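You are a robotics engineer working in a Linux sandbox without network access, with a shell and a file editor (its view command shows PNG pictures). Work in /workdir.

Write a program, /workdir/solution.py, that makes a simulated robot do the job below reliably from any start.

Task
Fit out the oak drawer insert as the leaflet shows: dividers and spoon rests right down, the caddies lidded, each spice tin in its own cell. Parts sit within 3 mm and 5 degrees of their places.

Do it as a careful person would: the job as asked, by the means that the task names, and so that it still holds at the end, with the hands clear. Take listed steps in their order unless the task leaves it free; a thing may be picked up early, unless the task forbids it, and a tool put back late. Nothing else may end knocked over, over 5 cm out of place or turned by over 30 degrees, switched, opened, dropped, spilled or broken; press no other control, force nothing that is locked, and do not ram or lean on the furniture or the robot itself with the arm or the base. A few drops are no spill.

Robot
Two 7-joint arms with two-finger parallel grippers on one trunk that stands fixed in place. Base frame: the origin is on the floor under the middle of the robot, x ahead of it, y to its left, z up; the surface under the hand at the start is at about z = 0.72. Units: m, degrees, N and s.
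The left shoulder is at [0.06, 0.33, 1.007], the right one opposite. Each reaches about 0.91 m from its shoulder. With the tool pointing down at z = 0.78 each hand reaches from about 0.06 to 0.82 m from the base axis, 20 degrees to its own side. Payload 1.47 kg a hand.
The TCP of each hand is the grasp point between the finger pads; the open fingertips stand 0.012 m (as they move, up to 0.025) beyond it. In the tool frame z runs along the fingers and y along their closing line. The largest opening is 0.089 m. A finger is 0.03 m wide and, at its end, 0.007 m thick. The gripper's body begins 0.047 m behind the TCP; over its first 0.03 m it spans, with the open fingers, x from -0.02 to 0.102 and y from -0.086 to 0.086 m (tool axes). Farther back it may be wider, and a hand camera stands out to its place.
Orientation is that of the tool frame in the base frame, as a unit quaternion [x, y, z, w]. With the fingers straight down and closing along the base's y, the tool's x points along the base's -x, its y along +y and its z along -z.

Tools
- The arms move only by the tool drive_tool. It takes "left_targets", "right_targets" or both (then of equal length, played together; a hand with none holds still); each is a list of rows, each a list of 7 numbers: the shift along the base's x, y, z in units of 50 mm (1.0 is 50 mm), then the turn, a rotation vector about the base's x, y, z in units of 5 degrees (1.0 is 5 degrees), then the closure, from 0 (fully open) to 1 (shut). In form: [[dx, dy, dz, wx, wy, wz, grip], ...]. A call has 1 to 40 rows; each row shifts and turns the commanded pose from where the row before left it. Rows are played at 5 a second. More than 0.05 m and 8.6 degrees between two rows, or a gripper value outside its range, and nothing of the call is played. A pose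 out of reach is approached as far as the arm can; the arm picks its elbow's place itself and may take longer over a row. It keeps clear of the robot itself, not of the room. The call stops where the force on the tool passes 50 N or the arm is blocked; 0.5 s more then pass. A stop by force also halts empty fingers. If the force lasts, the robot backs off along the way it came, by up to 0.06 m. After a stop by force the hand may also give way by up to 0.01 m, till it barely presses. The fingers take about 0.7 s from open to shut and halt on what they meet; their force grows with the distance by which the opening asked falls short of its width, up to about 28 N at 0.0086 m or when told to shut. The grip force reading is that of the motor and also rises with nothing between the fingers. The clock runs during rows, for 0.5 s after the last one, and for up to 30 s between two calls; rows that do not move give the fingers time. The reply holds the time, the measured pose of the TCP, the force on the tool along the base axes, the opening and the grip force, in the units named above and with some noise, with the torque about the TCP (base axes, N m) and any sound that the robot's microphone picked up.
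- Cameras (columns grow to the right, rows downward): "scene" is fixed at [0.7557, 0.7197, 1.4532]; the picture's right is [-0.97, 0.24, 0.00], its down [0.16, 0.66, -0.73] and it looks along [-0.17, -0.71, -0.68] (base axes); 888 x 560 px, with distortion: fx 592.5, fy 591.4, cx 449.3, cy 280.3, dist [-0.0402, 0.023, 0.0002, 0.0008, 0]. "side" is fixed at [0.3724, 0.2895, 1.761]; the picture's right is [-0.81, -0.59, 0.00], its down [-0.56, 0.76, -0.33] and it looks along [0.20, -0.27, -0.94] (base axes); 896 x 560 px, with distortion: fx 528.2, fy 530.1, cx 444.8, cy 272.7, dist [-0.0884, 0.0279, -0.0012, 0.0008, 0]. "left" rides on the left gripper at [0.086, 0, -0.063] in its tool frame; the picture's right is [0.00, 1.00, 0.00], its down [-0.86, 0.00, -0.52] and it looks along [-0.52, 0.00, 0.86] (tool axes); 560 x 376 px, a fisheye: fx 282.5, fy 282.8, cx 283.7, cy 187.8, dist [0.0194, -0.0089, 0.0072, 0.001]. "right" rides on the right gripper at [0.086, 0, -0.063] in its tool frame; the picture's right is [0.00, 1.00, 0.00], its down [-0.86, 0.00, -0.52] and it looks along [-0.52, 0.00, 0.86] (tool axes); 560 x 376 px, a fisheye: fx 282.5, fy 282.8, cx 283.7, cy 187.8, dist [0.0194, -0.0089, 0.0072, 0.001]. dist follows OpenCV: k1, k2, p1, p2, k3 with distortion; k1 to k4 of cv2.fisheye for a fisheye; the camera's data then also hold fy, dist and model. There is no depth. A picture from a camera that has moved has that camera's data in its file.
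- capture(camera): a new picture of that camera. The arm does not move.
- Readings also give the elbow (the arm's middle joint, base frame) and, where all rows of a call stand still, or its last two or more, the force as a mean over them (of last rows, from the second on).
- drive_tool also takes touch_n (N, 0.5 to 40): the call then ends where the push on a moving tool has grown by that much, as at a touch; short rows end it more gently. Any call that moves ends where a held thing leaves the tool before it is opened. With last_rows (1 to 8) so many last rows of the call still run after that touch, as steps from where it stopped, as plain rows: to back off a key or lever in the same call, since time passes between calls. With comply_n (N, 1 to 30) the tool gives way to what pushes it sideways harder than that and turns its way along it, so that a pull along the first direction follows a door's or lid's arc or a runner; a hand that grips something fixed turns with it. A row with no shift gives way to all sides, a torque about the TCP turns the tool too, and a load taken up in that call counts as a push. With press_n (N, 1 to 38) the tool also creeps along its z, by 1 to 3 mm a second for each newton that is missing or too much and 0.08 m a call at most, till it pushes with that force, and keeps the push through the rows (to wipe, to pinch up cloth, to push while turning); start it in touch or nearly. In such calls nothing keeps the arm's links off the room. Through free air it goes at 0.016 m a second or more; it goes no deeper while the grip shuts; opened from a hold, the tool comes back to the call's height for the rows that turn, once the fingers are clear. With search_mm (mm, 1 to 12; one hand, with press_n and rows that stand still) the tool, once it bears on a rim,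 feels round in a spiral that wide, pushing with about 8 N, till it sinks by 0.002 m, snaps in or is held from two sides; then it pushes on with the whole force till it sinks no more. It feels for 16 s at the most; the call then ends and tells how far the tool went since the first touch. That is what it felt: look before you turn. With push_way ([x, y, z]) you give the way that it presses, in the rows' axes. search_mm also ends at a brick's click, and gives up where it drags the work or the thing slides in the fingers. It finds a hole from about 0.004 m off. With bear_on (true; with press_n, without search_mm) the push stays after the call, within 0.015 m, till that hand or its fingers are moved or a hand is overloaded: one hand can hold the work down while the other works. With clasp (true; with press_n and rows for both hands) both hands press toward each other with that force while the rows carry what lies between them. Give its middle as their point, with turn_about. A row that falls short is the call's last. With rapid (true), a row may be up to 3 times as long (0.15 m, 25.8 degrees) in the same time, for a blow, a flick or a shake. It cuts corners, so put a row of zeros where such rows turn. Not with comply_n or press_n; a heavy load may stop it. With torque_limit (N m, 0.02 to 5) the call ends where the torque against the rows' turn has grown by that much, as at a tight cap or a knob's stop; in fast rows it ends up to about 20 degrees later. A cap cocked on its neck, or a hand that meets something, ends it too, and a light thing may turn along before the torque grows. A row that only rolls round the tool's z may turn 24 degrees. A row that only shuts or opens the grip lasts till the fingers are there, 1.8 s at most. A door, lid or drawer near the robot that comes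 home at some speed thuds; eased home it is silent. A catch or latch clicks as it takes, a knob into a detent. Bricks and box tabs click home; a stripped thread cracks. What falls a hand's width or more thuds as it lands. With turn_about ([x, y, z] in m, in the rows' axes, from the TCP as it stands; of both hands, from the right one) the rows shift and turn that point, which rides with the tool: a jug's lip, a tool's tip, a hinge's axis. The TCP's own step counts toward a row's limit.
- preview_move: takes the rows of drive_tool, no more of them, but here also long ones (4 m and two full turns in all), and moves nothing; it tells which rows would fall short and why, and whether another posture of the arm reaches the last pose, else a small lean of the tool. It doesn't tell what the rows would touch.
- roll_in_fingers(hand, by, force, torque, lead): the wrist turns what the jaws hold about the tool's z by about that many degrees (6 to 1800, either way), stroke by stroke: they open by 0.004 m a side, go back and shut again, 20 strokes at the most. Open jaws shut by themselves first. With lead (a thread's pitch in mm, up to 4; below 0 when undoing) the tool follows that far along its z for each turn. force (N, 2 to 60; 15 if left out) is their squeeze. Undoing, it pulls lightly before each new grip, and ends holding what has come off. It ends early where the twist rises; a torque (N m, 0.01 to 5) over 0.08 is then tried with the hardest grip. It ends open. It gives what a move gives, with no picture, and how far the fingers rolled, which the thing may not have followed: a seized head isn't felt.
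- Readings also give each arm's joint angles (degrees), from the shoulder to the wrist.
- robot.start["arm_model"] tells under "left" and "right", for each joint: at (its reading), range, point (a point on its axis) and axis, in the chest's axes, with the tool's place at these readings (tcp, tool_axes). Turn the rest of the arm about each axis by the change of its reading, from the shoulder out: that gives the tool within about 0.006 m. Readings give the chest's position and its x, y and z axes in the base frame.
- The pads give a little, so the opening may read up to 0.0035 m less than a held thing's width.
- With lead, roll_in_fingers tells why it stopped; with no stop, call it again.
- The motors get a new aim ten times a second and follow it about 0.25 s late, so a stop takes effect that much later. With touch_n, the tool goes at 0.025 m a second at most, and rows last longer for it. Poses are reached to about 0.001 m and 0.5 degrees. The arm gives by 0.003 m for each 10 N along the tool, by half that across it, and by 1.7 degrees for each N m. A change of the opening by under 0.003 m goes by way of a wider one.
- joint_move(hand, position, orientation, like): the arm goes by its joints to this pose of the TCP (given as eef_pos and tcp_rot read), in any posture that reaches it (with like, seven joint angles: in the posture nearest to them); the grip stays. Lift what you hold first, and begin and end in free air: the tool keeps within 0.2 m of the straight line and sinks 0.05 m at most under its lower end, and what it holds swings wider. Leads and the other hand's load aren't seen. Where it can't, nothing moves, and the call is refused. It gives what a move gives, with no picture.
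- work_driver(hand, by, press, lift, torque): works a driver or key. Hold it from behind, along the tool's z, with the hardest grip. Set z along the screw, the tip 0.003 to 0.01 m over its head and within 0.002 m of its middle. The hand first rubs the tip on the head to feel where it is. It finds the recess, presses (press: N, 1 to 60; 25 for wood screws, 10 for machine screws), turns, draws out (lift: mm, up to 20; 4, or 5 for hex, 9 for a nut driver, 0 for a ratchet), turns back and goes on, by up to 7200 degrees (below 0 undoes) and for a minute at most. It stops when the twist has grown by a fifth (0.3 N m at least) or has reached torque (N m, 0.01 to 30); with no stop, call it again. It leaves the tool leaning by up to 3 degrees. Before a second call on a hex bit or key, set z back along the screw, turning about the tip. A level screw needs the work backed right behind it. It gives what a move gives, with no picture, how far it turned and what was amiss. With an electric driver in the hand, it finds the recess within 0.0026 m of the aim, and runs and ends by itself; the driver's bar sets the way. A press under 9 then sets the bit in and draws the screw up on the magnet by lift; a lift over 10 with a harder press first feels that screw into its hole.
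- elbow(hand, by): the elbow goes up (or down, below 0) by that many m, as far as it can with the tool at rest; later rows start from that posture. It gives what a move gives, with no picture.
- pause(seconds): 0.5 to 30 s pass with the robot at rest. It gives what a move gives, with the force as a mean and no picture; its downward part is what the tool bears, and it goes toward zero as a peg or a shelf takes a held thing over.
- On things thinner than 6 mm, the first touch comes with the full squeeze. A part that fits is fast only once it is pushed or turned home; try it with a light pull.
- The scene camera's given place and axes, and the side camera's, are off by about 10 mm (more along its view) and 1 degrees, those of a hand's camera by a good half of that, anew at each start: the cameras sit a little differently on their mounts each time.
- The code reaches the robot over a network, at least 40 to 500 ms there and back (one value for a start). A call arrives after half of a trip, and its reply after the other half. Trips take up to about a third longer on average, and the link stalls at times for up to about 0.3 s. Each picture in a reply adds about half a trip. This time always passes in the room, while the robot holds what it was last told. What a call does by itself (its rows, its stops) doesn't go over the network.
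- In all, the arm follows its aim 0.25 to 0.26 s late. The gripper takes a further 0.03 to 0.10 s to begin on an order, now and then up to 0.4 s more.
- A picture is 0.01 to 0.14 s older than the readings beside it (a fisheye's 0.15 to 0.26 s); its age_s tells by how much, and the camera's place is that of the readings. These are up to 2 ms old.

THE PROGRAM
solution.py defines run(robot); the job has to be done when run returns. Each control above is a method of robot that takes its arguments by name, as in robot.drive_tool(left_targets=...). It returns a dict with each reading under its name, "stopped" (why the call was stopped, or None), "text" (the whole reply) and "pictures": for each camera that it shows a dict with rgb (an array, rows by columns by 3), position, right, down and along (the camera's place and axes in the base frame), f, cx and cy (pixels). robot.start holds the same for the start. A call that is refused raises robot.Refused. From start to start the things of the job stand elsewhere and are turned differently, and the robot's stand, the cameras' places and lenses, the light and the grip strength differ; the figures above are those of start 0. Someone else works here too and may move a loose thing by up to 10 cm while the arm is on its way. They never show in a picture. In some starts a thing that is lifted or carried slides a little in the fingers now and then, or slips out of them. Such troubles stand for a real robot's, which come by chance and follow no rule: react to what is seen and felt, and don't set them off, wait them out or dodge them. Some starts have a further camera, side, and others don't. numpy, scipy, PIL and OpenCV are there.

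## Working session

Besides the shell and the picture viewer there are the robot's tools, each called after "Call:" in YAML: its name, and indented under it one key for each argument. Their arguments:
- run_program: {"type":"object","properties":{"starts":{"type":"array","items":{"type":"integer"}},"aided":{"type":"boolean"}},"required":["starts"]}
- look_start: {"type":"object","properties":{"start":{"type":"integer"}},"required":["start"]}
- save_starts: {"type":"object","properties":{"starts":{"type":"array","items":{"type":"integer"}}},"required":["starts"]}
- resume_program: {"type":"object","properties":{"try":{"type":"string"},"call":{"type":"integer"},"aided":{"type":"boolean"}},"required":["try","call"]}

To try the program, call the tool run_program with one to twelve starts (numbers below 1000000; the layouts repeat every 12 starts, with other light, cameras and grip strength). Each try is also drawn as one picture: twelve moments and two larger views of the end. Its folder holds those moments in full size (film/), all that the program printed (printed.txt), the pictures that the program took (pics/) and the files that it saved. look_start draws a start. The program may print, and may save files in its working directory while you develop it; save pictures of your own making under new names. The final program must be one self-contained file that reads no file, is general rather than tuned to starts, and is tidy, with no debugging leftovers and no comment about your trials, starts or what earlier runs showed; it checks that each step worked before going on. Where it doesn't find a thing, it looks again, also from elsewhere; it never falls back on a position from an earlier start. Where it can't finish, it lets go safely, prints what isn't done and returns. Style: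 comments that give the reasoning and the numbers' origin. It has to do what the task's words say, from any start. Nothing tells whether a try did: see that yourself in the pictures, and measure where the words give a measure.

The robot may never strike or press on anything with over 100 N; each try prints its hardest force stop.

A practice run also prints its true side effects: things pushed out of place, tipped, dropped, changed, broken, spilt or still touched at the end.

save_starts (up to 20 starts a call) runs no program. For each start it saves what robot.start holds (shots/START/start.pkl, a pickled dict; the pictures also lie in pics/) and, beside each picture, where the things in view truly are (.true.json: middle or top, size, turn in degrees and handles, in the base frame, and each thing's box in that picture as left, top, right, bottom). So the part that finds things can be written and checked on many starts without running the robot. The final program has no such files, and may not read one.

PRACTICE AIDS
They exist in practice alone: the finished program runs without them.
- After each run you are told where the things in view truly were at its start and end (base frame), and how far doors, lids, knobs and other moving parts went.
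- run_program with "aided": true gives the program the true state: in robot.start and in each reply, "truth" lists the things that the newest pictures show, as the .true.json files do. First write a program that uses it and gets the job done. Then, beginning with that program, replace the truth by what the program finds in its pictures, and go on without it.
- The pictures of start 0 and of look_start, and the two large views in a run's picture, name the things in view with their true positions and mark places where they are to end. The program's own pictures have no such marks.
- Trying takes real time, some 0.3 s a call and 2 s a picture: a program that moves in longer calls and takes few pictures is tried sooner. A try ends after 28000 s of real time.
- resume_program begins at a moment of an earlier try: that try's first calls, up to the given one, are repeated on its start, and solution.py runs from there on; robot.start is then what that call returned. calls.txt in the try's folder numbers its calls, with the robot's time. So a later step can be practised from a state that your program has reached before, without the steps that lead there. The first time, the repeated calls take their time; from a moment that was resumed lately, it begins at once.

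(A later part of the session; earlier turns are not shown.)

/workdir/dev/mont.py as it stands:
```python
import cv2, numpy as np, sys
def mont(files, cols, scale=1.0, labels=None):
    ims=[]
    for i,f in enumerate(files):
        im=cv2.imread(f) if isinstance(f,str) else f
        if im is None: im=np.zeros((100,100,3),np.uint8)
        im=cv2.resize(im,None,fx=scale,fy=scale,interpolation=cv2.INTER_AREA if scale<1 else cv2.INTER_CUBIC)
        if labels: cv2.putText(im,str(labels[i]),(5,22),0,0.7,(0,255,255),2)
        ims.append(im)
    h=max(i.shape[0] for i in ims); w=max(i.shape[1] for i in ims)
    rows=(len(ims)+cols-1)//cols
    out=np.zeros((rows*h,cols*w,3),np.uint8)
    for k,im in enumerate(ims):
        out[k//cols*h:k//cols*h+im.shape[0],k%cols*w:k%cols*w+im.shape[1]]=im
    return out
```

Call:
run_program:
  starts: [79,80,81,82,83,84,85,86,87,88,89,90]
  aided: true

```text
start 79: the program ran to its end; ended at 2280 s after 1077 calls; force stops 0; side effects: none; picture: runs/020_start79/film.png
truly, at the start (base frame, m): oak drawer insert middle [0.581, 0.005, 0.748], turned -98.0 degrees; long divider middle [0.75, -0.01, 0.747], turned -90.0 degrees; cross divider middle [0.615, 0.29, 0.747], turned 0.0 degrees; long divider middle [0.792, -0.01, 0.747], turned -90.0 degrees; cross divider middle [0.615, 0.246, 0.747], turned 0.0 degrees; spoon rest middle [0.434, 0.364, 0.745], turned -28.0 degrees; spoon rest middle [0.558, 0.356, 0.745], turned 37.0 degrees; spoon rest middle [0.806, 0.361, 0.745], turned 1.0 degrees; pepper tin middle [0.426, -0.352, 0.751], turned -67.0 degrees; paprika tin middle [0.619, -0.284, 0.751], turned -89.0 degrees; thyme tin middle [0.509, -0.395, 0.751], turned -98.0 degrees; curry tin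 middle [0.478, -0.26, 0.751], turned -100.0 degrees; walnut caddy middle [0.696, -0.282, 0.749], turned -95.0 degrees; caddy lid middle [0.777, -0.256, 0.733], turned -96.0 degrees; walnut caddy middle [0.674, -0.416, 0.749], turned -92.0 degrees; caddy lid middle [0.758, -0.412, 0.733], turned -82.0 degrees
truly, at the end (base frame, m): oak drawer insert middle [0.581, 0.005, 0.748], turned -98.0 degrees; long divider middle [0.547, 0.01, 0.754], turned -98.0 degrees; cross divider middle [0.574, -0.05, 0.754], turned -8.0 degrees; long divider middle [0.615, 0.0, 0.754], turned -98.0 degrees; cross divider middle [0.564, -0.118, 0.754], turned -8.0 degrees; spoon rest middle [0.595, 0.098, 0.751], turned -8.0 degrees; spoon rest middle [0.527, 0.108, 0.751], turned -8.0 degrees; spoon rest middle [0.664, 0.088, 0.751], turned -8.0 degrees; pepper tin middle [0.568, -0.083, 0.763], turned -61.0 degrees; paprika tin middle [0.558, -0.152, 0.763], turned -92.0 degrees; thyme tin middle [0.5, -0.074, 0.763], turned -95.0 degrees; curry tin middle [0.491, -0.142, 0.763], turned -105.0 degrees; walnut caddy middle [0.637, -0.092, 0.761], turned -97.0 degrees; caddy lid middle [0.636, -0.092, 0.797], turned -97.0 degrees; walnut caddy middle [0.629, -0.161, 0.761], turned -98.0 degrees; caddy lid middle [0.63, -0.161, 0.797], turned -8.0 degrees
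Mishap: dropped on purpose
Mishap: the insert isn't where it was
Mishap: dropped on purpose
Mishap: the caddy isn't where it was
Mishap: dropped on purpose
Mishap: the lid has left the fingers
Mishap: the curry tin has left the fingers
All parts are in their places.

start 80: the program ran to its end; ended at 1421 s after 814 calls; force stops 0; side effects: none; picture: runs/020_start80/film.png
truly, at the start (base frame, m): oak drawer insert middle [0.6, -0.01, 0.748], turned -95.0 degrees; long divider middle [0.75, -0.01, 0.747], turned -90.0 degrees; cross divider middle [0.615, 0.29, 0.747], turned 0.0 degrees; long divider middle [0.792, -0.01, 0.747], turned -90.0 degrees; cross divider middle [0.615, 0.246, 0.747], turned 0.0 degrees; spoon rest middle [0.546, 0.353, 0.745], turned 28.0 degrees; spoon rest middle [0.628, 0.368, 0.745], turned -1.0 degrees; spoon rest middle [0.625, 0.426, 0.745], turned -32.0 degrees; pepper tin middle [0.424, -0.337, 0.751], turned -71.0 degrees; paprika tin middle [0.606, -0.265, 0.751], turned -84.0 degrees; thyme tin middle [0.516, -0.371, 0.751], turned -64.0 degrees; curry tin middle [0.513, -0.285, 0.751], turned -87.0 degrees; walnut caddy middle [0.685, -0.265, 0.749], turned -87.0 degrees; caddy lid middle [0.783, -0.275, 0.733], turned -83.0 degrees; walnut caddy middle [0.61, -0.405, 0.749], turned -62.0 degrees; caddy lid middle [0.762, -0.414, 0.733], turned -91.0 degrees
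truly, at the end (base frame, m): oak drawer insert middle [0.6, -0.01, 0.748], turned -95.0 degrees; long divider middle [0.565, -0.007, 0.754], turned -95.0 degrees; cross divider middle [0.595, -0.064, 0.754], turned -5.0 degrees; long divider middle [0.634, -0.013, 0.754], turned -95.0 degrees; cross divider middle [0.589, -0.133, 0.754], turned -5.0 degrees; spoon rest middle [0.677, 0.079, 0.751], turned -5.0 degrees; spoon rest middle [0.608, 0.084, 0.751], turned -6.0 degrees; spoon rest middle [0.54, 0.09, 0.751], turned -6.0 degrees; pepper tin middle [0.593, -0.098, 0.763], turned -70.0 degrees; paprika tin middle [0.587, -0.166, 0.763], turned -89.0 degrees; thyme tin middle [0.523, -0.093, 0.763], turned -59.0 degrees; curry tin middle [0.517, -0.161, 0.763], turned -90.0 degrees; walnut caddy middle [0.66, -0.105, 0.761], turned -95.0 degrees; caddy lid middle [0.661, -0.104, 0.797], turned -95.0 degrees; walnut caddy middle [0.654, -0.172, 0.761], turned -5.0 degrees; caddy lid middle [0.654, -0.172, 0.797], turned -95.0 degrees
Mishap: dropped on purpose
Mishap: dropped on purpose
Mishap: dropped on purpose
Mishap: dropped on purpose
Mishap: dropped on purpose
All parts are in their places.

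start 81: the program ran to its end; ended at 1597 s after 859 calls; force stops 0; side effects: none; picture: runs/020_start81/film.png
truly, at the start (base frame, m): oak drawer insert middle [0.549, -0.022, 0.748], turned -94.0 degrees; long divider middle [0.75, -0.01, 0.747], turned -90.0 degrees; cross divider middle [0.615, 0.29, 0.747], turned 0.0 degrees; long divider middle [0.792, -0.01, 0.747], turned -90.0 degrees; cross divider middle [0.615, 0.246, 0.747], turned 0.0 degrees; spoon rest middle [0.424, 0.354, 0.745], turned 37.0 degrees; spoon rest middle [0.573, 0.392, 0.745], turned 9.0 degrees; spoon rest middle [0.726, 0.394, 0.745], turned -18.0 degrees; pepper tin middle [0.508, -0.41, 0.751], turned -79.0 degrees; paprika tin middle [0.596, -0.281, 0.751], turned -99.0 degrees; thyme tin middle [0.606, -0.406, 0.751], turned -89.0 degrees; curry tin middle [0.425, -0.282, 0.751], turned -111.0 degrees; walnut caddy middle [0.705, -0.288, 0.749], turned -82.0 degrees; caddy lid middle [0.791, -0.286, 0.733], turned -95.0 degrees; walnut caddy middle [0.687, -0.397, 0.749], turned -79.0 degrees; caddy lid middle [0.781, -0.37, 0.733], turned -87.0 degrees
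truly, at the end (base frame, m): oak drawer insert middle [0.549, -0.022, 0.748], turned -94.0 degrees; long divider middle [0.515, -0.019, 0.754], turned -94.0 degrees; cross divider middle [0.545, -0.076, 0.754], turned -4.0 degrees; long divider middle [0.583, -0.024, 0.754], turned -94.0 degrees; cross divider middle [0.541, -0.145, 0.754], turned -4.0 degrees; spoon rest middle [0.624, 0.068, 0.751], turned -4.0 degrees; spoon rest middle [0.555, 0.072, 0.751], turned -4.0 degrees; spoon rest middle [0.486, 0.077, 0.751], turned -4.0 degrees; pepper tin middle [0.544, -0.111, 0.763], turned -76.0 degrees; paprika tin middle [0.538, -0.179, 0.763], turned -105.0 degrees; thyme tin middle [0.476, -0.105, 0.763], turned -87.0 degrees; curry tin middle [0.47, -0.176, 0.763], turned -117.0 degrees; walnut caddy middle [0.614, -0.114, 0.761], turned -94.0 degrees; caddy lid middle [0.615, -0.113, 0.797], turned -94.0 degrees; walnut caddy middle [0.608, -0.183, 0.761], turned -4.0 degrees; caddy lid middle [0.609, -0.182, 0.797], turned -94.0 degrees
Mishap: dropped on purpose
Mishap: dropped on purpose
Mishap: the insert isn't where it was
Mishap: dropped on purpose
All parts are in their places.

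start 82: the program ran to its end; ended at 1238 s after 730 calls; force stops 0; side effects: none; picture: runs/020_start82/film.png
truly, at the start (base frame, m): oak drawer insert middle [0.546, -0.017, 0.748], turned -94.0 degrees; long divider middle [0.75, -0.01, 0.747], turned -90.0 degrees; cross divider middle [0.615, 0.29, 0.747], turned 0.0 degrees; long divider middle [0.792, -0.01, 0.747], turned -90.0 degrees; cross divider middle [0.615, 0.246, 0.747], turned 0.0 degrees; spoon rest middle [0.451, 0.379, 0.745], turned -38.0 degrees; spoon rest middle [0.575, 0.404, 0.745], turned -2.0 degrees; spoon rest middle [0.791, 0.232, 0.745], turned 36.0 degrees; pepper tin middle [0.492, -0.374, 0.751], turned -93.0 degrees; paprika tin middle [0.616, -0.284, 0.751], turned -88.0 degrees; thyme tin middle [0.602, -0.379, 0.751], turned -120.0 degrees; curry tin middle [0.446, -0.271, 0.751], turned -88.0 degrees; walnut caddy middle [0.702, -0.292, 0.749], turned -94.0 degrees; caddy lid middle [0.781, -0.287, 0.733], turned -88.0 degrees; walnut caddy middle [0.695, -0.373, 0.749], turned -90.0 degrees; caddy lid middle [0.781, -0.393, 0.733], turned -105.0 degrees
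truly, at the end (base frame, m): oak drawer insert middle [0.546, -0.018, 0.748], turned -94.0 degrees; long divider middle [0.512, -0.015, 0.754], turned -94.0 degrees; cross divider middle [0.543, -0.072, 0.754], turned -4.0 degrees; long divider middle [0.581, -0.02, 0.754], turned -94.0 degrees; cross divider middle [0.538, -0.142, 0.754], turned -4.0 degrees; spoon rest middle [0.622, 0.072, 0.751], turned -4.0 degrees; spoon rest middle [0.553, 0.076, 0.751], turned -4.0 degrees; spoon rest middle [0.484, 0.082, 0.751], turned -4.0 degrees; pepper tin middle [0.541, -0.107, 0.763], turned -89.0 degrees; paprika tin middle [0.536, -0.176, 0.763], turned -87.0 degrees; thyme tin middle [0.472, -0.102, 0.763], turned -123.0 degrees; curry tin middle [0.467, -0.17, 0.763], turned -89.0 degrees; walnut caddy middle [0.61, -0.112, 0.761], turned -94.0 degrees; caddy lid middle [0.611, -0.111, 0.797], turned -94.0 degrees; walnut caddy middle [0.605, -0.181, 0.761], turned -94.0 degrees; caddy lid middle [0.605, -0.18, 0.797], turned -93.0 degrees
Mishap: the long divider has left the fingers
Mishap: dropped on purpose
All parts are in their places.

start 83: the program ran to its end; ended at 1408 s after 758 calls; force stops 0; side effects: none; picture: runs/020_start83/film.png
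truly, at the start (base frame, m): oak drawer insert middle [0.571, -0.001, 0.748], turned -81.0 degrees; long divider middle [0.75, -0.01, 0.747], turned -90.0 degrees; cross divider middle [0.615, 0.29, 0.747], turned 0.0 degrees; long divider middle [0.792, -0.01, 0.747], turned -90.0 degrees; cross divider middle [0.615, 0.246, 0.747], turned 0.0 degrees; spoon rest middle [0.454, 0.272, 0.745], turned 33.0 degrees; spoon rest middle [0.625, 0.372, 0.745], turned 17.0 degrees; spoon rest middle [0.757, 0.39, 0.745], turned -22.0 degrees; pepper tin middle [0.402, -0.307, 0.751], turned -93.0 degrees; paprika tin middle [0.611, -0.292, 0.751], turned -102.0 degrees; thyme tin middle [0.524, -0.373, 0.751], turned -117.0 degrees; curry tin middle [0.5, -0.28, 0.751], turned -77.0 degrees; walnut caddy middle [0.696, -0.294, 0.749], turned -90.0 degrees; caddy lid middle [0.787, -0.28, 0.733], turned -87.0 degrees; walnut caddy middle [0.635, -0.401, 0.749], turned -88.0 degrees; caddy lid middle [0.75, -0.399, 0.733], turned -91.0 degrees
truly, at the end (base frame, m): oak drawer insert middle [0.571, -0.001, 0.748], turned -81.0 degrees; long divider middle [0.537, -0.006, 0.754], turned -81.0 degrees; cross divider middle [0.58, -0.055, 0.754], turned 10.0 degrees; long divider middle [0.606, 0.005, 0.754], turned -81.0 degrees; cross divider middle [0.591, -0.123, 0.754], turned 9.0 degrees; spoon rest middle [0.625, 0.104, 0.751], turned 9.0 degrees; spoon rest middle [0.556, 0.092, 0.751], turned 9.0 degrees; spoon rest middle [0.488, 0.081, 0.751], turned 9.0 degrees; pepper tin middle [0.586, -0.088, 0.763], turned -91.0 degrees; paprika tin middle [0.598, -0.157, 0.763], turned -97.0 degrees; thyme tin middle [0.518, -0.1, 0.763], turned -112.0 degrees; curry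 tin middle [0.528, -0.169, 0.763], turned -78.0 degrees; walnut caddy middle [0.654, -0.078, 0.761], turned -81.0 degrees; caddy lid middle [0.655, -0.078, 0.797], turned -81.0 degrees; walnut caddy middle [0.665, -0.145, 0.761], turned -80.0 degrees; caddy lid middle [0.665, -0.144, 0.797], turned -81.0 degrees
Mishap: dropped on purpose
Mishap: dropped on purpose
Mishap: dropped on purpose
Mishap: dropped on purpose
All parts are in their places.

start 84: the program ran to its end; ended at 1422 s after 843 calls; force stops 0; side effects: none; picture: runs/020_start84/film.png
truly, at the start (base frame, m): oak drawer insert middle [0.571, -0.001, 0.748], turned -104.0 degrees; long divider middle [0.75, -0.01, 0.747], turned -90.0 degrees; cross divider middle [0.615, 0.29, 0.747], turned 0.0 degrees; long divider middle [0.792, -0.01, 0.747], turned -90.0 degrees; cross divider middle [0.615, 0.246, 0.747], turned 0.0 degrees; spoon rest middle [0.5, 0.394, 0.745], turned 17.0 degrees; spoon rest middle [0.578, 0.396, 0.745], turned -3.0 degrees; spoon rest middle [0.81, 0.336, 0.745], turned 7.0 degrees; pepper tin middle [0.427, -0.318, 0.751], turned -61.0 degrees; paprika tin middle [0.607, -0.272, 0.751], turned -94.0 degrees; thyme tin middle [0.54, -0.347, 0.751], turned -89.0 degrees; curry tin middle [0.52, -0.273, 0.751], turned -92.0 degrees; walnut caddy middle [0.694, -0.278, 0.749], turned -85.0 degrees; caddy lid middle [0.773, -0.291, 0.733], turned -92.0 degrees; walnut caddy middle [0.633, -0.378, 0.749], turned -102.0 degrees; caddy lid middle [0.738, -0.397, 0.733], turned -102.0 degrees
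truly, at the end (base frame, m): oak drawer insert middle [0.571, -0.001, 0.748], turned -104.0 degrees; long divider middle [0.538, 0.007, 0.754], turned -104.0 degrees; cross divider middle [0.558, -0.054, 0.754], turned -14.0 degrees; long divider middle [0.605, -0.01, 0.754], turned -104.0 degrees; cross divider middle [0.542, -0.122, 0.754], turned -14.0 degrees; spoon rest middle [0.661, 0.074, 0.751], turned -14.0 degrees; spoon rest middle [0.596, 0.091, 0.751], turned -14.0 degrees; spoon rest middle [0.527, 0.107, 0.751], turned -14.0 degrees; pepper tin middle [0.549, -0.088, 0.763], turned -65.0 degrees; paprika tin middle [0.532, -0.154, 0.763], turned -102.0 degrees; thyme tin middle [0.483, -0.071, 0.763], turned -90.0 degrees; curry tin middle [0.466, -0.138, 0.763], turned -95.0 degrees; walnut caddy middle [0.617, -0.104, 0.761], turned -104.0 degrees; caddy lid middle [0.617, -0.103, 0.797], turned -105.0 degrees; walnut caddy middle [0.6, -0.172, 0.761], turned -104.0 degrees; caddy lid middle [0.6, -0.171, 0.797], turned -104.0 degrees
Mishap: the insert isn't where it was
Mishap: dropped on purpose
Mishap: dropped on purpose
Mishap: dropped on purpose
All parts are in their places.

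start 85: the program ran to its end; ended at 1526 s after 893 calls; force stops 0; side effects: none; picture: runs/020_start85/film.png
truly, at the start (base frame, m): oak drawer insert middle [0.565, 0.016, 0.748], turned -97.0 degrees; long divider middle [0.75, -0.01, 0.747], turned -90.0 degrees; cross divider middle [0.615, 0.29, 0.747], turned 0.0 degrees; long divider middle [0.792, -0.01, 0.747], turned -90.0 degrees; cross divider middle [0.615, 0.246, 0.747], turned 0.0 degrees; spoon rest middle [0.54, 0.407, 0.745], turned 39.0 degrees; spoon rest middle [0.501, 0.335, 0.745], turned -16.0 degrees; spoon rest middle [0.677, 0.386, 0.745], turned 36.0 degrees; pepper tin middle [0.432, -0.271, 0.751], turned -56.0 degrees; paprika tin middle [0.609, -0.254, 0.751], turned -102.0 degrees; thyme tin middle [0.469, -0.382, 0.751], turned -92.0 degrees; curry tin middle [0.518, -0.293, 0.751], turned -95.0 degrees; walnut caddy middle [0.688, -0.25, 0.749], turned -88.0 degrees; caddy lid middle [0.794, -0.286, 0.733], turned -93.0 degrees; walnut caddy middle [0.697, -0.35, 0.749], turned -101.0 degrees; caddy lid middle [0.728, -0.439, 0.733], turned -101.0 degrees
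truly, at the end (base frame, m): oak drawer insert middle [0.565, 0.016, 0.748], turned -97.0 degrees; long divider middle [0.53, 0.02, 0.754], turned -97.0 degrees; cross divider middle [0.558, -0.038, 0.754], turned -7.0 degrees; long divider middle [0.598, 0.012, 0.754], turned -97.0 degrees; cross divider middle [0.55, -0.107, 0.754], turned -6.0 degrees; spoon rest middle [0.575, 0.11, 0.751], turned -6.0 degrees; spoon rest middle [0.645, 0.102, 0.751], turned -7.0 degrees; spoon rest middle [0.507, 0.118, 0.751], turned -7.0 degrees; pepper tin middle [0.555, -0.073, 0.763], turned -49.0 degrees; paprika tin middle [0.547, -0.141, 0.763], turned -100.0 degrees; thyme tin middle [0.485, -0.065, 0.763], turned -97.0 degrees; curry tin middle [0.478, -0.132, 0.763], turned -91.0 degrees; walnut caddy middle [0.623, -0.079, 0.761], turned -97.0 degrees; caddy lid middle [0.624, -0.079, 0.797], turned -97.0 degrees; walnut caddy middle [0.615, -0.147, 0.761], turned 173.0 degrees; caddy lid middle [0.615, -0.147, 0.797], turned -97.0 degrees
Mishap: the cross divider has left the fingers
Mishap: dropped on purpose
Mishap: the caddy isn't where it was
Mishap: dropped on purpose
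Mishap: the fingers met something by the caddy
Mishap: the caddy has left the fingers
Mishap: dropped on purpose
All parts are in their places.

start 86: the program ran to its end; ended at 2043 s after 925 calls; force stops 0; side effects: none; picture: runs/020_start86/film.png
truly, at the start (base frame, m): oak drawer insert middle [0.551, 0.01, 0.748], turned -100.0 degrees; long divider middle [0.75, -0.01, 0.747], turned -90.0 degrees; cross divider middle [0.615, 0.29, 0.747], turned 0.0 degrees; long divider middle [0.792, -0.01, 0.747], turned -90.0 degrees; cross divider middle [0.615, 0.246, 0.747], turned 0.0 degrees; spoon rest middle [0.457, 0.275, 0.745], turned -10.0 degrees; spoon rest middle [0.527, 0.333, 0.745], turned 19.0 degrees; spoon rest middle [0.609, 0.372, 0.745], turned -23.0 degrees; pepper tin middle [0.418, -0.333, 0.751], turned -53.0 degrees; paprika tin middle [0.613, -0.262, 0.751], turned -96.0 degrees; thyme tin middle [0.579, -0.389, 0.751], turned -116.0 degrees; curry tin middle [0.534, -0.269, 0.751], turned -97.0 degrees; walnut caddy middle [0.689, -0.278, 0.749], turned -91.0 degrees; caddy lid middle [0.781, -0.264, 0.733], turned -95.0 degrees; walnut caddy middle [0.674, -0.359, 0.749], turned -106.0 degrees; caddy lid middle [0.686, -0.457, 0.733], turned -122.0 degrees
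truly, at the end (base frame, m): oak drawer insert middle [0.551, 0.01, 0.748], turned -100.0 degrees; long divider middle [0.517, 0.015, 0.754], turned -100.0 degrees; cross divider middle [0.542, -0.044, 0.754], turned -10.0 degrees; long divider middle [0.585, 0.004, 0.754], turned -100.0 degrees; cross divider middle [0.531, -0.112, 0.754], turned -10.0 degrees; spoon rest middle [0.635, 0.091, 0.751], turned -10.0 degrees; spoon rest middle [0.567, 0.102, 0.751], turned -10.0 degrees; spoon rest middle [0.5, 0.114, 0.751], turned -10.0 degrees; pepper tin middle [0.538, -0.078, 0.763], turned -52.0 degrees; paprika tin middle [0.524, -0.146, 0.763], turned -98.0 degrees; thyme tin middle [0.468, -0.067, 0.763], turned 68.0 degrees; curry tin middle [0.456, -0.135, 0.763], turned -93.0 degrees; walnut caddy middle [0.605, -0.091, 0.761], turned -100.0 degrees; caddy lid middle [0.606, -0.092, 0.797], turned -100.0 degrees; walnut caddy middle [0.593, -0.157, 0.761], turned -100.0 degrees; caddy lid middle [0.593, -0.158, 0.797], turned -100.0 degrees
Mishap: the insert isn't where it was
Mishap: the fingers met something by the long divider
Mishap: dropped on purpose
Mishap: dropped on purpose
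Mishap: the thyme tin isn't where it was
All parts are in their places.

start 87: the program ran to its end; ended at 2038 s after 957 calls; force stops 0; side effects: none; picture: runs/020_start87/film.png
truly, at the start (base frame, m): oak drawer insert middle [0.577, -0.003, 0.748], turned -85.0 degrees; long divider middle [0.75, -0.01, 0.747], turned -90.0 degrees; cross divider middle [0.615, 0.29, 0.747], turned 0.0 degrees; long divider middle [0.792, -0.01, 0.747], turned -90.0 degrees; cross divider middle [0.615, 0.246, 0.747], turned 0.0 degrees; spoon rest middle [0.506, 0.365, 0.745], turned -27.0 degrees; spoon rest middle [0.605, 0.367, 0.745], turned -24.0 degrees; spoon rest middle [0.768, 0.377, 0.745], turned -11.0 degrees; pepper tin middle [0.429, -0.313, 0.751], turned -128.0 degrees; paprika tin middle [0.608, -0.29, 0.751], turned -107.0 degrees; thyme tin middle [0.547, -0.387, 0.751], turned -54.0 degrees; curry tin middle [0.523, -0.275, 0.751], turned -90.0 degrees; walnut caddy middle [0.693, -0.291, 0.749], turned -91.0 degrees; caddy lid middle [0.776, -0.257, 0.733], turned -103.0 degrees; walnut caddy middle [0.648, -0.377, 0.749], turned -74.0 degrees; caddy lid middle [0.743, -0.401, 0.733], turned -74.0 degrees
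truly, at the end (base frame, m): oak drawer insert middle [0.576, -0.003, 0.748], turned -85.0 degrees; long divider middle [0.542, -0.006, 0.754], turned -85.0 degrees; cross divider middle [0.581, -0.059, 0.754], turned 5.0 degrees; long divider middle [0.61, -0.001, 0.754], turned -85.0 degrees; cross divider middle [0.586, -0.127, 0.754], turned 5.0 degrees; spoon rest middle [0.637, 0.096, 0.751], turned 5.0 degrees; spoon rest middle [0.568, 0.09, 0.751], turned 4.0 degrees; spoon rest middle [0.5, 0.085, 0.751], turned 5.0 degrees; pepper tin middle [0.429, -0.313, 0.751], turned -128.0 degrees; paprika tin middle [0.608, -0.29, 0.751], turned -107.0 degrees; thyme tin middle [0.544, -0.387, 0.751], turned -54.0 degrees; curry tin middle [0.523, -0.275, 0.751], turned -90.0 degrees; walnut caddy middle [0.654, -0.088, 0.761], turned -85.0 degrees; caddy lid middle [0.719, -0.127, 0.748], turned -86.0 degrees; walnut caddy middle [0.658, -0.156, 0.761], turned -85.0 degrees; caddy lid middle [0.654, -0.088, 0.797], turned -86.0 degrees
Mishap: the insert isn't where it was
Mishap: the cross divider isn't where it was
Mishap: dropped on purpose
Mishap: the caddy has left the fingers
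Mishap: dropped on purpose
Mishap: the lid has left the fingers
Mishap: the lid isn't to be found
Mishap: the lid isn't to be found
Mishap: the lid isn't to be found
Mishap: the lid isn't to be found
Mishap: the lid isn't to be found
Mishap: the lid isn't to be found
Mishap: the lid isn't to be found
Mishap: the lid isn't to be found
Mishap: the lid isn't to be found
Mishap: the lid isn't to be found
Mishap: the lid isn't to be found
Mishap: the lid isn't to be found
Not done: lid, lid, pepper tin, paprika tin, thyme tin, curry tin

start 88: the program ran to its end; ended at 1649 s after 843 calls; force stops 0; side effects: none; picture: runs/020_start88/film.png
truly, at the start (base frame, m): oak drawer insert middle [0.555, -0.005, 0.748], turned -104.0 degrees; long divider middle [0.75, -0.01, 0.747], turned -90.0 degrees; cross divider middle [0.615, 0.29, 0.747], turned 0.0 degrees; long divider middle [0.792, -0.01, 0.747], turned -90.0 degrees; cross divider middle [0.615, 0.246, 0.747], turned 0.0 degrees; spoon rest middle [0.5, 0.367, 0.745], turned -26.0 degrees; spoon rest middle [0.598, 0.361, 0.745], turned 18.0 degrees; spoon rest middle [0.72, 0.334, 0.745], turned -29.0 degrees; pepper tin middle [0.403, -0.326, 0.751], turned -91.0 degrees; paprika tin middle [0.594, -0.292, 0.751], turned -94.0 degrees; thyme tin middle [0.508, -0.387, 0.751], turned -83.0 degrees; curry tin middle [0.51, -0.294, 0.751], turned -83.0 degrees; walnut caddy middle [0.674, -0.293, 0.749], turned -93.0 degrees; caddy lid middle [0.773, -0.258, 0.733], turned -94.0 degrees; walnut caddy middle [0.63, -0.4, 0.749], turned -86.0 degrees; caddy lid middle [0.777, -0.36, 0.733], turned -121.0 degrees
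truly, at the end (base frame, m): oak drawer insert middle [0.555, -0.005, 0.748], turned -104.0 degrees; long divider middle [0.521, 0.003, 0.754], turned -104.0 degrees; cross divider middle [0.541, -0.058, 0.754], turned -14.0 degrees; long divider middle [0.588, -0.014, 0.754], turned -104.0 degrees; cross divider middle [0.524, -0.125, 0.754], turned -14.0 degrees; spoon rest middle [0.644, 0.07, 0.751], turned -14.0 degrees; spoon rest middle [0.579, 0.087, 0.751], turned -14.0 degrees; spoon rest middle [0.512, 0.104, 0.751], turned -14.0 degrees; pepper tin middle [0.533, -0.091, 0.763], turned -90.0 degrees; paprika tin middle [0.517, -0.158, 0.763], turned -99.0 degrees; thyme tin middle [0.466, -0.075, 0.763], turned -86.0 degrees; curry tin middle [0.449, -0.141, 0.763], turned -86.0 degrees; walnut caddy middle [0.601, -0.107, 0.761], turned -104.0 degrees; caddy lid middle [0.6, -0.107, 0.797], turned -105.0 degrees; walnut caddy middle [0.583, -0.175, 0.761], turned 166.0 degrees; caddy lid middle [0.583, -0.174, 0.797], turned -104.0 degrees
Mishap: dropped on purpose
Mishap: dropped on purpose
Mishap: dropped on purpose
Mishap: dropped on purpose
All parts are in their places.

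start 89: the program ran to its end; ended at 1511 s after 896 calls; force stops 0; side effects: none; picture: runs/020_start89/film.png
truly, at the start (base frame, m): oak drawer insert middle [0.548, 0.003, 0.748], turned -97.0 degrees; long divider middle [0.75, -0.01, 0.747], turned -90.0 degrees; cross divider middle [0.615, 0.29, 0.747], turned 0.0 degrees; long divider middle [0.792, -0.01, 0.747], turned -90.0 degrees; cross divider middle [0.615, 0.246, 0.747], turned 0.0 degrees; spoon rest middle [0.506, 0.391, 0.745], turned -11.0 degrees; spoon rest middle [0.634, 0.396, 0.745], turned -12.0 degrees; spoon rest middle [0.771, 0.315, 0.745], turned 21.0 degrees; pepper tin middle [0.387, -0.356, 0.751], turned -83.0 degrees; paprika tin middle [0.603, -0.264, 0.751], turned -81.0 degrees; thyme tin middle [0.542, -0.398, 0.751], turned -61.0 degrees; curry tin middle [0.476, -0.269, 0.751], turned -93.0 degrees; walnut caddy middle [0.692, -0.282, 0.749], turned -109.0 degrees; caddy lid middle [0.776, -0.268, 0.733], turned -85.0 degrees; walnut caddy middle [0.668, -0.411, 0.749], turned -61.0 degrees; caddy lid middle [0.761, -0.392, 0.733], turned -81.0 degrees
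truly, at the end (base frame, m): oak drawer insert middle [0.548, 0.003, 0.748], turned -97.0 degrees; long divider middle [0.515, 0.007, 0.754], turned -97.0 degrees; cross divider middle [0.542, -0.052, 0.754], turned -7.0 degrees; long divider middle [0.583, -0.001, 0.754], turned -97.0 degrees; cross divider middle [0.533, -0.12, 0.754], turned -7.0 degrees; spoon rest middle [0.629, 0.087, 0.751], turned -7.0 degrees; spoon rest middle [0.561, 0.097, 0.751], turned -7.0 degrees; spoon rest middle [0.491, 0.105, 0.751], turned -7.0 degrees; pepper tin middle [0.538, -0.085, 0.763], turned -78.0 degrees; paprika tin middle [0.529, -0.154, 0.763], turned -86.0 degrees; thyme tin middle [0.469, -0.077, 0.763], turned -64.0 degrees; curry tin middle [0.46, -0.146, 0.763], turned -90.0 degrees; walnut caddy middle [0.607, -0.094, 0.761], turned -97.0 degrees; caddy lid middle [0.607, -0.094, 0.797], turned -96.0 degrees; walnut caddy middle [0.598, -0.162, 0.761], turned -7.0 degrees; caddy lid middle [0.598, -0.162, 0.797], turned -97.0 degrees
Mishap: dropped on purpose
Mishap: dropped on purpose
Mishap: dropped on purpose
Mishap: the insert isn't where it was
All parts are in their places.

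start 90: the program ran to its end; ended at 1327 s after 854 calls; force stops 0; side effects: none; picture: runs/020_start90/film.png
truly, at the start (base frame, m): oak drawer insert middle [0.591, 0.012, 0.748], turned -83.0 degrees; long divider middle [0.75, -0.01, 0.747], turned -90.0 degrees; cross divider middle [0.615, 0.29, 0.747], turned 0.0 degrees; long divider middle [0.792, -0.01, 0.747], turned -90.0 degrees; cross divider middle [0.615, 0.246, 0.747], turned 0.0 degrees; spoon rest middle [0.483, 0.337, 0.745], turned -31.0 degrees; spoon rest middle [0.56, 0.33, 0.745], turned 3.0 degrees; spoon rest middle [0.693, 0.416, 0.745], turned 14.0 degrees; pepper tin middle [0.432, -0.251, 0.751], turned -83.0 degrees; paprika tin middle [0.596, -0.277, 0.751], turned -90.0 degrees; thyme tin middle [0.594, -0.376, 0.751], turned -123.0 degrees; curry tin middle [0.522, -0.279, 0.751], turned -85.0 degrees; walnut caddy middle [0.696, -0.263, 0.749], turned -93.0 degrees; caddy lid middle [0.79, -0.261, 0.733], turned -82.0 degrees; walnut caddy middle [0.688, -0.357, 0.749], turned -92.0 degrees; caddy lid middle [0.777, -0.389, 0.733], turned -92.0 degrees
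truly, at the end (base frame, m): oak drawer insert middle [0.591, 0.012, 0.748], turned -83.0 degrees; long divider middle [0.557, 0.009, 0.754], turned -83.0 degrees; cross divider middle [0.598, -0.042, 0.754], turned 7.0 degrees; long divider middle [0.626, 0.017, 0.754], turned -83.0 degrees; cross divider middle [0.606, -0.11, 0.754], turned 7.0 degrees; spoon rest middle [0.649, 0.115, 0.751], turned 7.0 degrees; spoon rest middle [0.58, 0.106, 0.751], turned 7.0 degrees; spoon rest middle [0.513, 0.099, 0.751], turned 7.0 degrees; pepper tin middle [0.603, -0.076, 0.763], turned -77.0 degrees; paprika tin middle [0.611, -0.145, 0.763], turned -90.0 degrees; thyme tin middle [0.534, -0.083, 0.763], turned -120.0 degrees; curry tin middle [0.543, -0.154, 0.763], turned -117.0 degrees; walnut caddy middle [0.672, -0.067, 0.761], turned -83.0 degrees; caddy lid middle [0.672, -0.067, 0.797], turned -83.0 degrees; walnut caddy middle [0.679, -0.136, 0.761], turned -83.0 degrees; caddy lid middle [0.679, -0.136, 0.797], turned -83.0 degrees
Mishap: dropped on purpose
Mishap: the pepper tin has left the fingers
Mishap: the paprika tin has left the fingers
Mishap: dropped on purpose
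All parts are in their places.
```

```bash
cd /workdir; cat keeppics; ./keeppics 020; cat lg; for s in $(seq 79 90); do echo "$s: $(grep -hE 'LANE|drag |shove |clasp |NUDGE|take over' runs/020_start$s/log.txt | awk '{print $4, ($4=="LANE"?$5:"")}' | tr '\n' ';')"; done
```

```text
#!/bin/bash
# keep the pictures of tries, which are pruned from runs/ later
for r in /workdir/runs/$1*; do mkdir -p /workdir/dev/keep/$(basename $r); cp -rl $r/pics /workdir/dev/keep/$(basename $r)/ 2>/dev/null || cp -r $r/pics /workdir/dev/keep/$(basename $r)/; done
#!/bin/bash
# lg RUN START [from-pattern] [width] [to-pattern]: condensed log
f=$(ls -d /workdir/runs/$1_start$2)/log.txt
grep -v 'candidate\|truth\|  >\|settle\|proposals' $f | sed -e 's/array(//g; s/])/]/g; s/stopped in row [0-9]* ([a-z]* hand): //; s/the force on the tool changed by as much as was asked; the commanded pose now lies on the row.s line, as far along as the tool got/touch/; s/ cpu[0-9]*//; s/^ *[0-9.]* //; s/  */ /g; s/, / /g; s/\.0\b//g' | sed -n "/${3:-.}/,/${5:-XXXX}/p" | cut -c1-${4:-150}
79: LANE False;drag ;take ;NUDGE ;take ;take ;take ;
80: LANE False;
81: take ;LANE True;NUDGE ;
82: LANE True;
83: LANE True;
84: NUDGE ;take ;LANE True;
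85: LANE False;take ;
86: NUDGE ;LANE True;take ;take ;
87: NUDGE ;LANE False;
88: LANE True;
89: take ;LANE False;take ;NUDGE ;
90: LANE False;
```

```bash
cd /workdir; grep -vE '  >|candidate|proposals|settle' runs/020_start87/log.txt | awk '/lid has left/{f=1} f' | grep -vE "truth (oak|long|cross|spoon|pepp|papr|thym|curr)" | cut -c1-150 | head -50
```

```text
1960.0 c911 cpu534 MISHAP the lid has left the fingers
1964.9 c914 cpu534 search lid [ 688. -207.  820.]
1970.2 c917 cpu534   truth caddy lid (0.713, -0.287, 0.733) -74.0 0
1988.8 c930 cpu534 confirm insert 0.81 [-0.11, 0.17, 0.04, -0.0, 0.0, 0.04]
1988.8 c930 cpu538 hunt 10 lid 0.7 711.9 -287.0 719.7 yaw 16.3 tilt 0.0
1988.8 c930 cpu538 fallen lid 0.7 711.9 -287.0 719.7 yaw 16.3 tilt 0.0
1988.8 c930 cpu538 confirm paprika tin 0.75 [-0.07, 0.2, -0.2, -0.0, 0.0, -0.22]
1988.8 c930 cpu538 ==== step 9 lid
1988.8 c930 cpu538 accept lid [218.03  11.86] [  42.7 -203.9  -64.2]
1988.8 c930 cpu538 plan lid 10.7 16 {'right': (array([16.,  2., -8.]), array([-2.,  0., 43.]))}
2000.4 c935 cpu538 confirm lid 0.66 [-0.26, -0.0, -0.07, 0.0, -0.0, -0.0]
2016.9 c944 cpu538   truth caddy lid (0.655, -0.088, 0.819) -85.0 0
2016.9 c944 cpu538 confirm insert 0.81 [0.07, -0.48, -0.02, -0.0, -0.0, -0.05]
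2016.9 c944 cpu539 hand fit 0.62 0.7 [-0.1  0.   0.1  0.   0.7 -0.3]
2023.3 c948 cpu539 lowered 3.56 [-0.17, 0.6, 3.48, -0.03, 0.14, 0.27] [array([-0.2,  0.6, -0.2])]
2025.3 c949 cpu539 lowered -0.34 [-0.05, -0.58, -0.52, -0.12, 0.25, -0.2] [array([-3.3, -1. ,  3. ])]
2032.4 c954 cpu539   truth walnut caddy (0.654, -0.088, 0.761) -85.0 0
2032.4 c954 cpu539   truth caddy lid (0.654, -0.088, 0.797) -86.0 0
2032.4 c954 cpu539 measure lid 0.71 [0.02, -0.85, -0.0, -0.0, -0.0, -0.09]
2032.4 c954 cpu539 accept lid [0.85 0.09] [-0.  -0.9 -0. ]
2032.4 c954 cpu539 MISHAP the lid isn't to be found
2032.4 c954 cpu539 MISHAP the lid isn't to be found
2032.4 c954 cpu539 MISHAP the lid isn't to be found
2032.4 c954 cpu539 MISHAP the lid isn't to be found
2032.4 c954 cpu539 MISHAP the lid isn't to be found
2032.4 c954 cpu539 MISHAP the lid isn't to be found
2032.4 c954 cpu539 MISHAP the lid isn't to be found
2032.4 c954 cpu539 MISHAP the lid isn't to be found
2032.4 c954 cpu539 MISHAP the lid isn't to be found
2032.4 c954 cpu539 MISHAP the lid isn't to be found
2032.4 c954 cpu539 MISHAP the lid isn't to be found
2032.4 c954 cpu539 MISHAP the lid isn't to be found
```

```bash
cd /workdir; grep -vE '  >|candidate|proposals|settle' runs/020_start87/log.txt | awk '/DROP lid/{f=1} /lid has left/{f=0} f' | grep -vE "truth (oak|long|cross|spoon|pepp|papr|thym|curr)" | cut -c1-120 | grep -v "confirm" | head -70; grep -n "class Run" -A28 dev/lib.py; cat dev/c4.py
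```

```text
1213.2 c629 cpu259 DROP lid 0.71
1216.3 c631 cpu259 MISHAP dropped on purpose
1221.1 c634 cpu259 search lid [ 669. -109.  818.]
1224.3 c637 cpu259   truth caddy lid (0.719, -0.127, 0.748) -86.0 58
1224.3 c637 cpu259   truth walnut caddy (0.658, -0.156, 0.761) -85.0 0
1252.6 c652 cpu268 hunt 10 lid 0.21 681.5 -48.3 756.3 yaw -131.3 tilt 90.0
1252.6 c652 cpu290 hunt 24 lid 0.0 702.0 -112.3 754.0 yaw -4.1 tilt 90.0
1252.6 c652 cpu290 fallen lid 0.21 681.5 -48.3 756.3 yaw -131.3 tilt 90.0
1252.6 c652 cpu290 search lid [ 669. -109.  818.]
1309.2 c667 cpu297 hunt 10 lid 0.13 560.5 2.9 808.8 yaw -127.5 tilt 90.0
1309.2 c667 cpu304 hunt 24 lid 0.16 539.0 -12.8 800.0 yaw 170.6 tilt 68.7
1309.2 c667 cpu304 fallen lid 0.13 560.5 2.9 808.8 yaw -127.5 tilt 90.0
1309.2 c667 cpu304 search lid [760.   0. 720.]
1344.1 c679 cpu312 hunt 10 lid 0.31 864.4 -88.2 755.8 yaw -99.2 tilt 90.0
1344.1 c679 cpu323 hunt 24 lid 0.0 876.1 -56.6 764.5 yaw -20.5 tilt 67.5
1344.1 c679 cpu323 fallen lid 0.31 864.4 -88.2 755.8 yaw -99.2 tilt 90.0
1344.1 c679 cpu323 search lid [ 760. -220.  720.]
1386.3 c694 cpu330 hunt 10 lid 0.35 881.1 -97.9 754.1 yaw -85.2 tilt 90.0
1386.3 c694 cpu340 hunt 24 lid 0.38 869.6 -230.2 760.5 yaw -27.1 tilt 101.2
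1386.3 c694 cpu340 fallen lid 0.35 881.1 -97.9 754.1 yaw -85.2 tilt 90.0
1386.3 c694 cpu340 search lid [550.   0. 720.]
1433.9 c712 cpu354 hunt 10 lid 0.29 648.8 -25.4 796.9 yaw 4.5 tilt 180.0
1433.9 c712 cpu371 hunt 24 lid 0.21 590.2 -90.6 765.3 yaw 5.1 tilt 3.5
1433.9 c712 cpu371 fallen lid 0.29 648.8 -25.4 796.9 yaw 4.5 tilt 180.0
1433.9 c712 cpu371 search lid [ 550. -220.  720.]
1496.0 c732 cpu383 hunt 10 lid 0.38 516.6 -173.2 791.0 yaw 4.3 tilt 180.0
1496.0 c732 cpu402 hunt 24 lid 0.0 689.2 -118.6 757.8 yaw -28.6 tilt 74.3
1496.0 c732 cpu402 fallen lid 0.38 516.6 -173.2 791.0 yaw 4.3 tilt 180.0
1496.0 c732 cpu403 search lid [760. 200. 720.]
1553.0 c747 cpu410 hunt 10 lid 0.3 864.4 100.2 755.4 yaw -88.5 tilt 90.0
1553.0 c747 cpu423 hunt 24 lid 0.39 867.8 80.8 752.1 yaw -23.0 tilt 63.0
1553.0 c747 cpu423 fallen lid 0.39 867.8 80.8 752.1 yaw -23.0 tilt 63.0
1553.0 c747 cpu423 search lid [550. 200. 720.]
1605.3 c765 cpu432 hunt 10 lid 0.0 592.5 260.0 720.0 yaw 4.1 tilt 0.0
1605.3 c765 cpu448 hunt 24 lid 0.25 662.2 85.9 807.2 yaw -86.6 tilt 118.2
1605.3 c765 cpu448 fallen lid 0.25 662.2 85.9 807.2 yaw -86.6 tilt 118.2
1605.3 c765 cpu448 search lid [ 760. -430.  720.]
1650.3 c777 cpu451 hunt 10 lid 0.08 853.6 -292.4 747.9 yaw 27.5 tilt 90.0
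1650.3 c777 cpu459 hunt 24 lid 0.0 883.4 -316.7 754.6 yaw 110.5 tilt 113.3
1650.3 c777 cpu459 fallen lid 0.08 853.6 -292.4 747.9 yaw 27.5 tilt 90.0
1650.3 c777 cpu459 search lid [ 550. -430.  720.]
1686.3 c791 cpu462 hunt 10 lid 0.06 685.3 -399.5 767.0 yaw -28.6 tilt 90.0
1686.3 c791 cpu467 hunt 24 lid 0.06 683.9 -398.2 767.5 yaw -54.3 tilt 86.8
1686.3 c791 cpu467 fallen lid 0.06 685.3 -399.5 767.0 yaw -28.6 tilt 90.0
1686.3 c791 cpu467 search lid [330.   0. 720.]
1724.7 c810 cpu472 hunt 10 lid 0.18 444.1 19.4 796.8 yaw -14.3 tilt 90.0
1724.7 c810 cpu481 hunt 24 lid 0.15 461.5 -13.9 808.9 yaw 135.8 tilt 105.2
1724.7 c810 cpu481 fallen lid 0.18 444.1 19.4 796.8 yaw -14.3 tilt 90.0
1724.7 c810 cpu481 search lid [ 330. -220.  720.]
1761.2 c826 cpu484 hunt 10 lid 0.11 469.8 -140.0 806.8 yaw 52.3 tilt 90.0
1761.2 c826 cpu488 hunt 24 lid 0.07 462.5 -111.5 757.9 yaw -68.9 tilt 113.0
1761.2 c826 cpu488 fallen lid 0.11 469.8 -140.0 806.8 yaw 52.3 tilt 90.0
1761.2 c826 cpu488 search lid [330. 200. 720.]
1795.1 c842 cpu492 hunt 10 lid 0.13 435.6 70.5 789.8 yaw 4.5 tilt 180.0
1795.1 c842 cpu501 hunt 24 lid 0.13 459.5 70.7 759.5 yaw 5.5 tilt 71.0
1795.1 c842 cpu501 fallen lid 0.13 435.6 70.5 789.8 yaw 4.5 tilt 180.0
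1795.1 c842 cpu501 search lid [ 330. -430.  720.]
1828.9 c855 cpu503 hunt 10 lid 0.0 234.7 -312.5 774.0 yaw 180.0 tilt 90.0
1828.9 c855 cpu508 hunt 24 lid 0.04 467.8 -305.9 802.9 yaw 84.3 tilt 66.7
1828.9 c855 cpu508 fallen lid 0.04 467.8 -305.9 802.9 yaw 84.3 tilt 66.7
1828.9 c855 cpu508 search lid [760. 390. 720.]
1861.6 c871 cpu511 hunt 10 lid 0.02 840.9 248.8 747.3 yaw -101.5 tilt 90.0
1861.6 c871 cpu517 hunt 24 lid 0.13 671.3 276.4 778.5 yaw -87.1 tilt 71.5
1861.6 c871 cpu517 fallen lid 0.13 671.3 276.4 778.5 yaw -87.1 tilt 71.5
1861.6 c871 cpu517 search lid [550. 390. 720.]
1893.8 c884 cpu520 hunt 10 lid 0.13 634.7 277.4 717.2 yaw 4.7 tilt 0.0
1893.8 c884 cpu526 hunt 24 lid 0.0 592.5 265.0 720.0 yaw 4.1 tilt 0.0
1893.8 c884 cpu526 fallen lid 0.13 634.7 277.4 717.2 yaw 4.7 tilt 0.0
1893.8 c884 cpu526 search lid [330. 390. 720.]
1925.3 c897 cpu528 hunt 10 lid 0.0 446.8 285.4 784.0 yaw -146.5 tilt 90.0
89:class Run:
90-    def __init__(s,run):
91-        s.run=run; s.P=pics(run); s.H={k:FakeHand(k) for k in ('left','right')}
92-        s.files=[x for x in sorted(glob.glob(f'/workdir/dev/keep/{run}/pics/*.png'),key=lambda x:int(os.path.basename(x).split('_')[0])) if '/000_' not in x]
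93-        s.ns=list(s.P)
94-        for p in s.P.values(): s.H[p['hand']].mount_error=p['mount']
95-    def view(s,n):
96-        p=s.P[n]; h=s.H[p['hand']]; h.at=p['at']; h.opening=p['opening']
97-        v=View(loadpic(s.files[s.ns.index(n)]),h); v.tool=p['at']; return v
98-    def scene(s,n): return [Thing(KN[name].shape,at,name) for name,at in s.P[n]['scene']]
99-    def job(s,n):
100-        j=Job(FakeRobot(0)); b=j.bench; b.table=s.P[n]['table']
101-        for name,at in s.P[n]['scene']:
102-            q=[q for q in [b.insert]+b.parts if q.at is None and q.name==name][0]; q.at=at
103-        b.racks=[Thing(Shape(sol),at,'rack') for at,sol in s.P[n].get('racks',[])]; b.spots=s.P[n].get('spots',[])
104-        return j
105-import re
106-def events(run,pat):
107-    out=[];kind=None
108-    for l in open(f'/workdir/runs/{run}/log.txt'):
109-        m=re.search(r'==== step \d+ (.*)',l)
110-        if m: kind=m.group(1).strip()
111-        if pat in l: out.append((int(l.split()[1][1:]),kind,l.strip()))
112-    return out
113-def held(R,n,kind):
114-    v=R.view(n); sc=R.scene(n)
115-    part=min([t for t in sc if t.name==kind],key=lambda t:np.linalg.norm(t.middle-v.tool[:3,3]))
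116-    return v,sc,part
from f2 import *
run=sys.argv[1]; R=Run(run); n0=int(sys.argv[2]); c=np.array(eval(sys.argv[3]),float)
ns=[m for m in R.ns if m>n0][:5]; ims=[]
for n in ns:
    v=R.view(n); px=v.project(c[None])[0]
    im=(np.clip(v.rgb/255,0,1)**0.7*255).astype(np.uint8)[:,:,::-1]
    ims.append(cv2.resize(cv2.getRectSubPix(im,(190,190),(float(px[0]),float(px[1]))),None,fx=1.7,fy=1.7,interpolation=cv2.INTER_CUBIC))
cv2.imwrite('/workdir/view/a.png',np.hstack(ims))
```

```bash
cd /workdir/dev; python3 c4.py 020_start87 634 719,-127,748; cp ../view/a.png ../view/b.png; python3 c4.py 020_start87 679 719,-127,748; python3 -c "
import cv2,numpy as np
a,b=cv2.imread('/workdir/view/b.png'),cv2.imread('/workdir/view/a.png'); w=min(a.shape[1],b.shape[1]); cv2.imwrite('/workdir/view/a.png',np.vstack([a[:,:w],b[:,:w]]))"; grep -E "c652 .*candidate" ../runs/020_start87/log.txt | cut -c1-110; cat f3.py
```

```text
1252.6 c652 cpu261 candidate lid 0.06 668.7 -107.1 803.1 yaw 87.9 tilt 3.2 8.0
1252.6 c652 cpu265 candidate lid 0.37 699.7 -126.8 747.6 yaw 54.4 tilt 90.0 -1.0
1252.6 c652 cpu265 candidate lid 0.33 700.2 -113.3 749.9 yaw 173.1 tilt 90.0 -1.0
1252.6 c652 cpu266 candidate lid 0.21 692.4 -129.4 762.4 yaw 151.6 tilt 90.0 -1.0
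1252.6 c652 cpu267 candidate lid 0.21 679.5 -24.2 756.6 yaw 151.4 tilt 90.0 -1.0
1252.6 c652 cpu268 candidate lid 0.21 681.5 -48.3 756.3 yaw -131.3 tilt 90.0 0
1252.6 c652 cpu268 candidate lid 0.16 758.3 -131.8 721.7 yaw -0.1 tilt 0.0 -1.0
1252.6 c652 cpu268 candidate lid 0.15 773.4 -128.8 726.9 yaw 0.8 tilt 0.0 -1.0
1252.6 c652 cpu268 candidate lid 0.13 680.6 -5.9 757.8 yaw -97.4 tilt 90.0 -1.0
1252.6 c652 cpu268 candidate lid 0.08 704.5 -46.9 755.0 yaw -171.5 tilt 90.0 -1.0
1252.6 c652 cpu279 candidate lid 0.51 696.7 -133.1 748.9 yaw -14.1 tilt 76.3 -1.0
1252.6 c652 cpu280 candidate lid 0.47 695.9 -133.4 749.1 yaw -8.0 tilt 74.3 -1.0
1252.6 c652 cpu282 candidate lid 0.43 697.3 -109.1 756.6 yaw -54.8 tilt 85.6 -1.0
1252.6 c652 cpu283 candidate lid 0.33 700.3 -112.9 752.4 yaw 28.7 tilt 87.8 -1.0
1252.6 c652 cpu285 candidate lid 0.34 691.6 -104.3 751.6 yaw -10.9 tilt 67.9 -1.0
1252.6 c652 cpu286 candidate lid 0.33 703.7 -132.4 750.7 yaw 143.0 tilt 96.7 -1.0
1252.6 c652 cpu288 candidate lid 0.37 695.7 -138.1 751.1 yaw 48.8 tilt 78.7 -1.0
1252.6 c652 cpu290 candidate lid 0.29 690.6 -95.2 759.4 yaw -36.4 tilt 82.5 -1.0
1252.6 c652 cpu290 candidate lid 0.17 676.3 -108.8 749.7 yaw -79.9 tilt 90.9 -1.0
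from f2 import *
import lib
k=int(sys.argv[1]); 
for i,c in enumerate(cases(sys.argv[2:])):
    if i%2!=k: continue
    V=[c['R'].view(m) for m in c['ns']]; b=c['j'].bench; part=c['part']; t0=time.time()
    s,at=true_pose(c,[v.knowing(b.scene()) for v in V])
    L=[]; VERB[0]=0; lib.log=lambda *a: L.append(a)
    b.find_fallen(part,V,np.array([c['spot'][:2]-130,c['spot'][:2]+130]))
    f=[a for a in L if a[0] in('hunt',)]
    err=None if part.at is None else (np.linalg.norm(part.middle-c['centre']).round(1),round(angle(part.at[:3,2],UP)-c['tilt']))
    print(c['run'][-2:],c['n'],part.name[:5],c['centre'],c['tilt'],'true %.2f'%s,'hunts',[a[3] for a in f],'err',err,'BAD' if not err or err[0]>3 or abs(err[1])>8 else '','%.0fs'%(time.time()-t0),flush=True)
```

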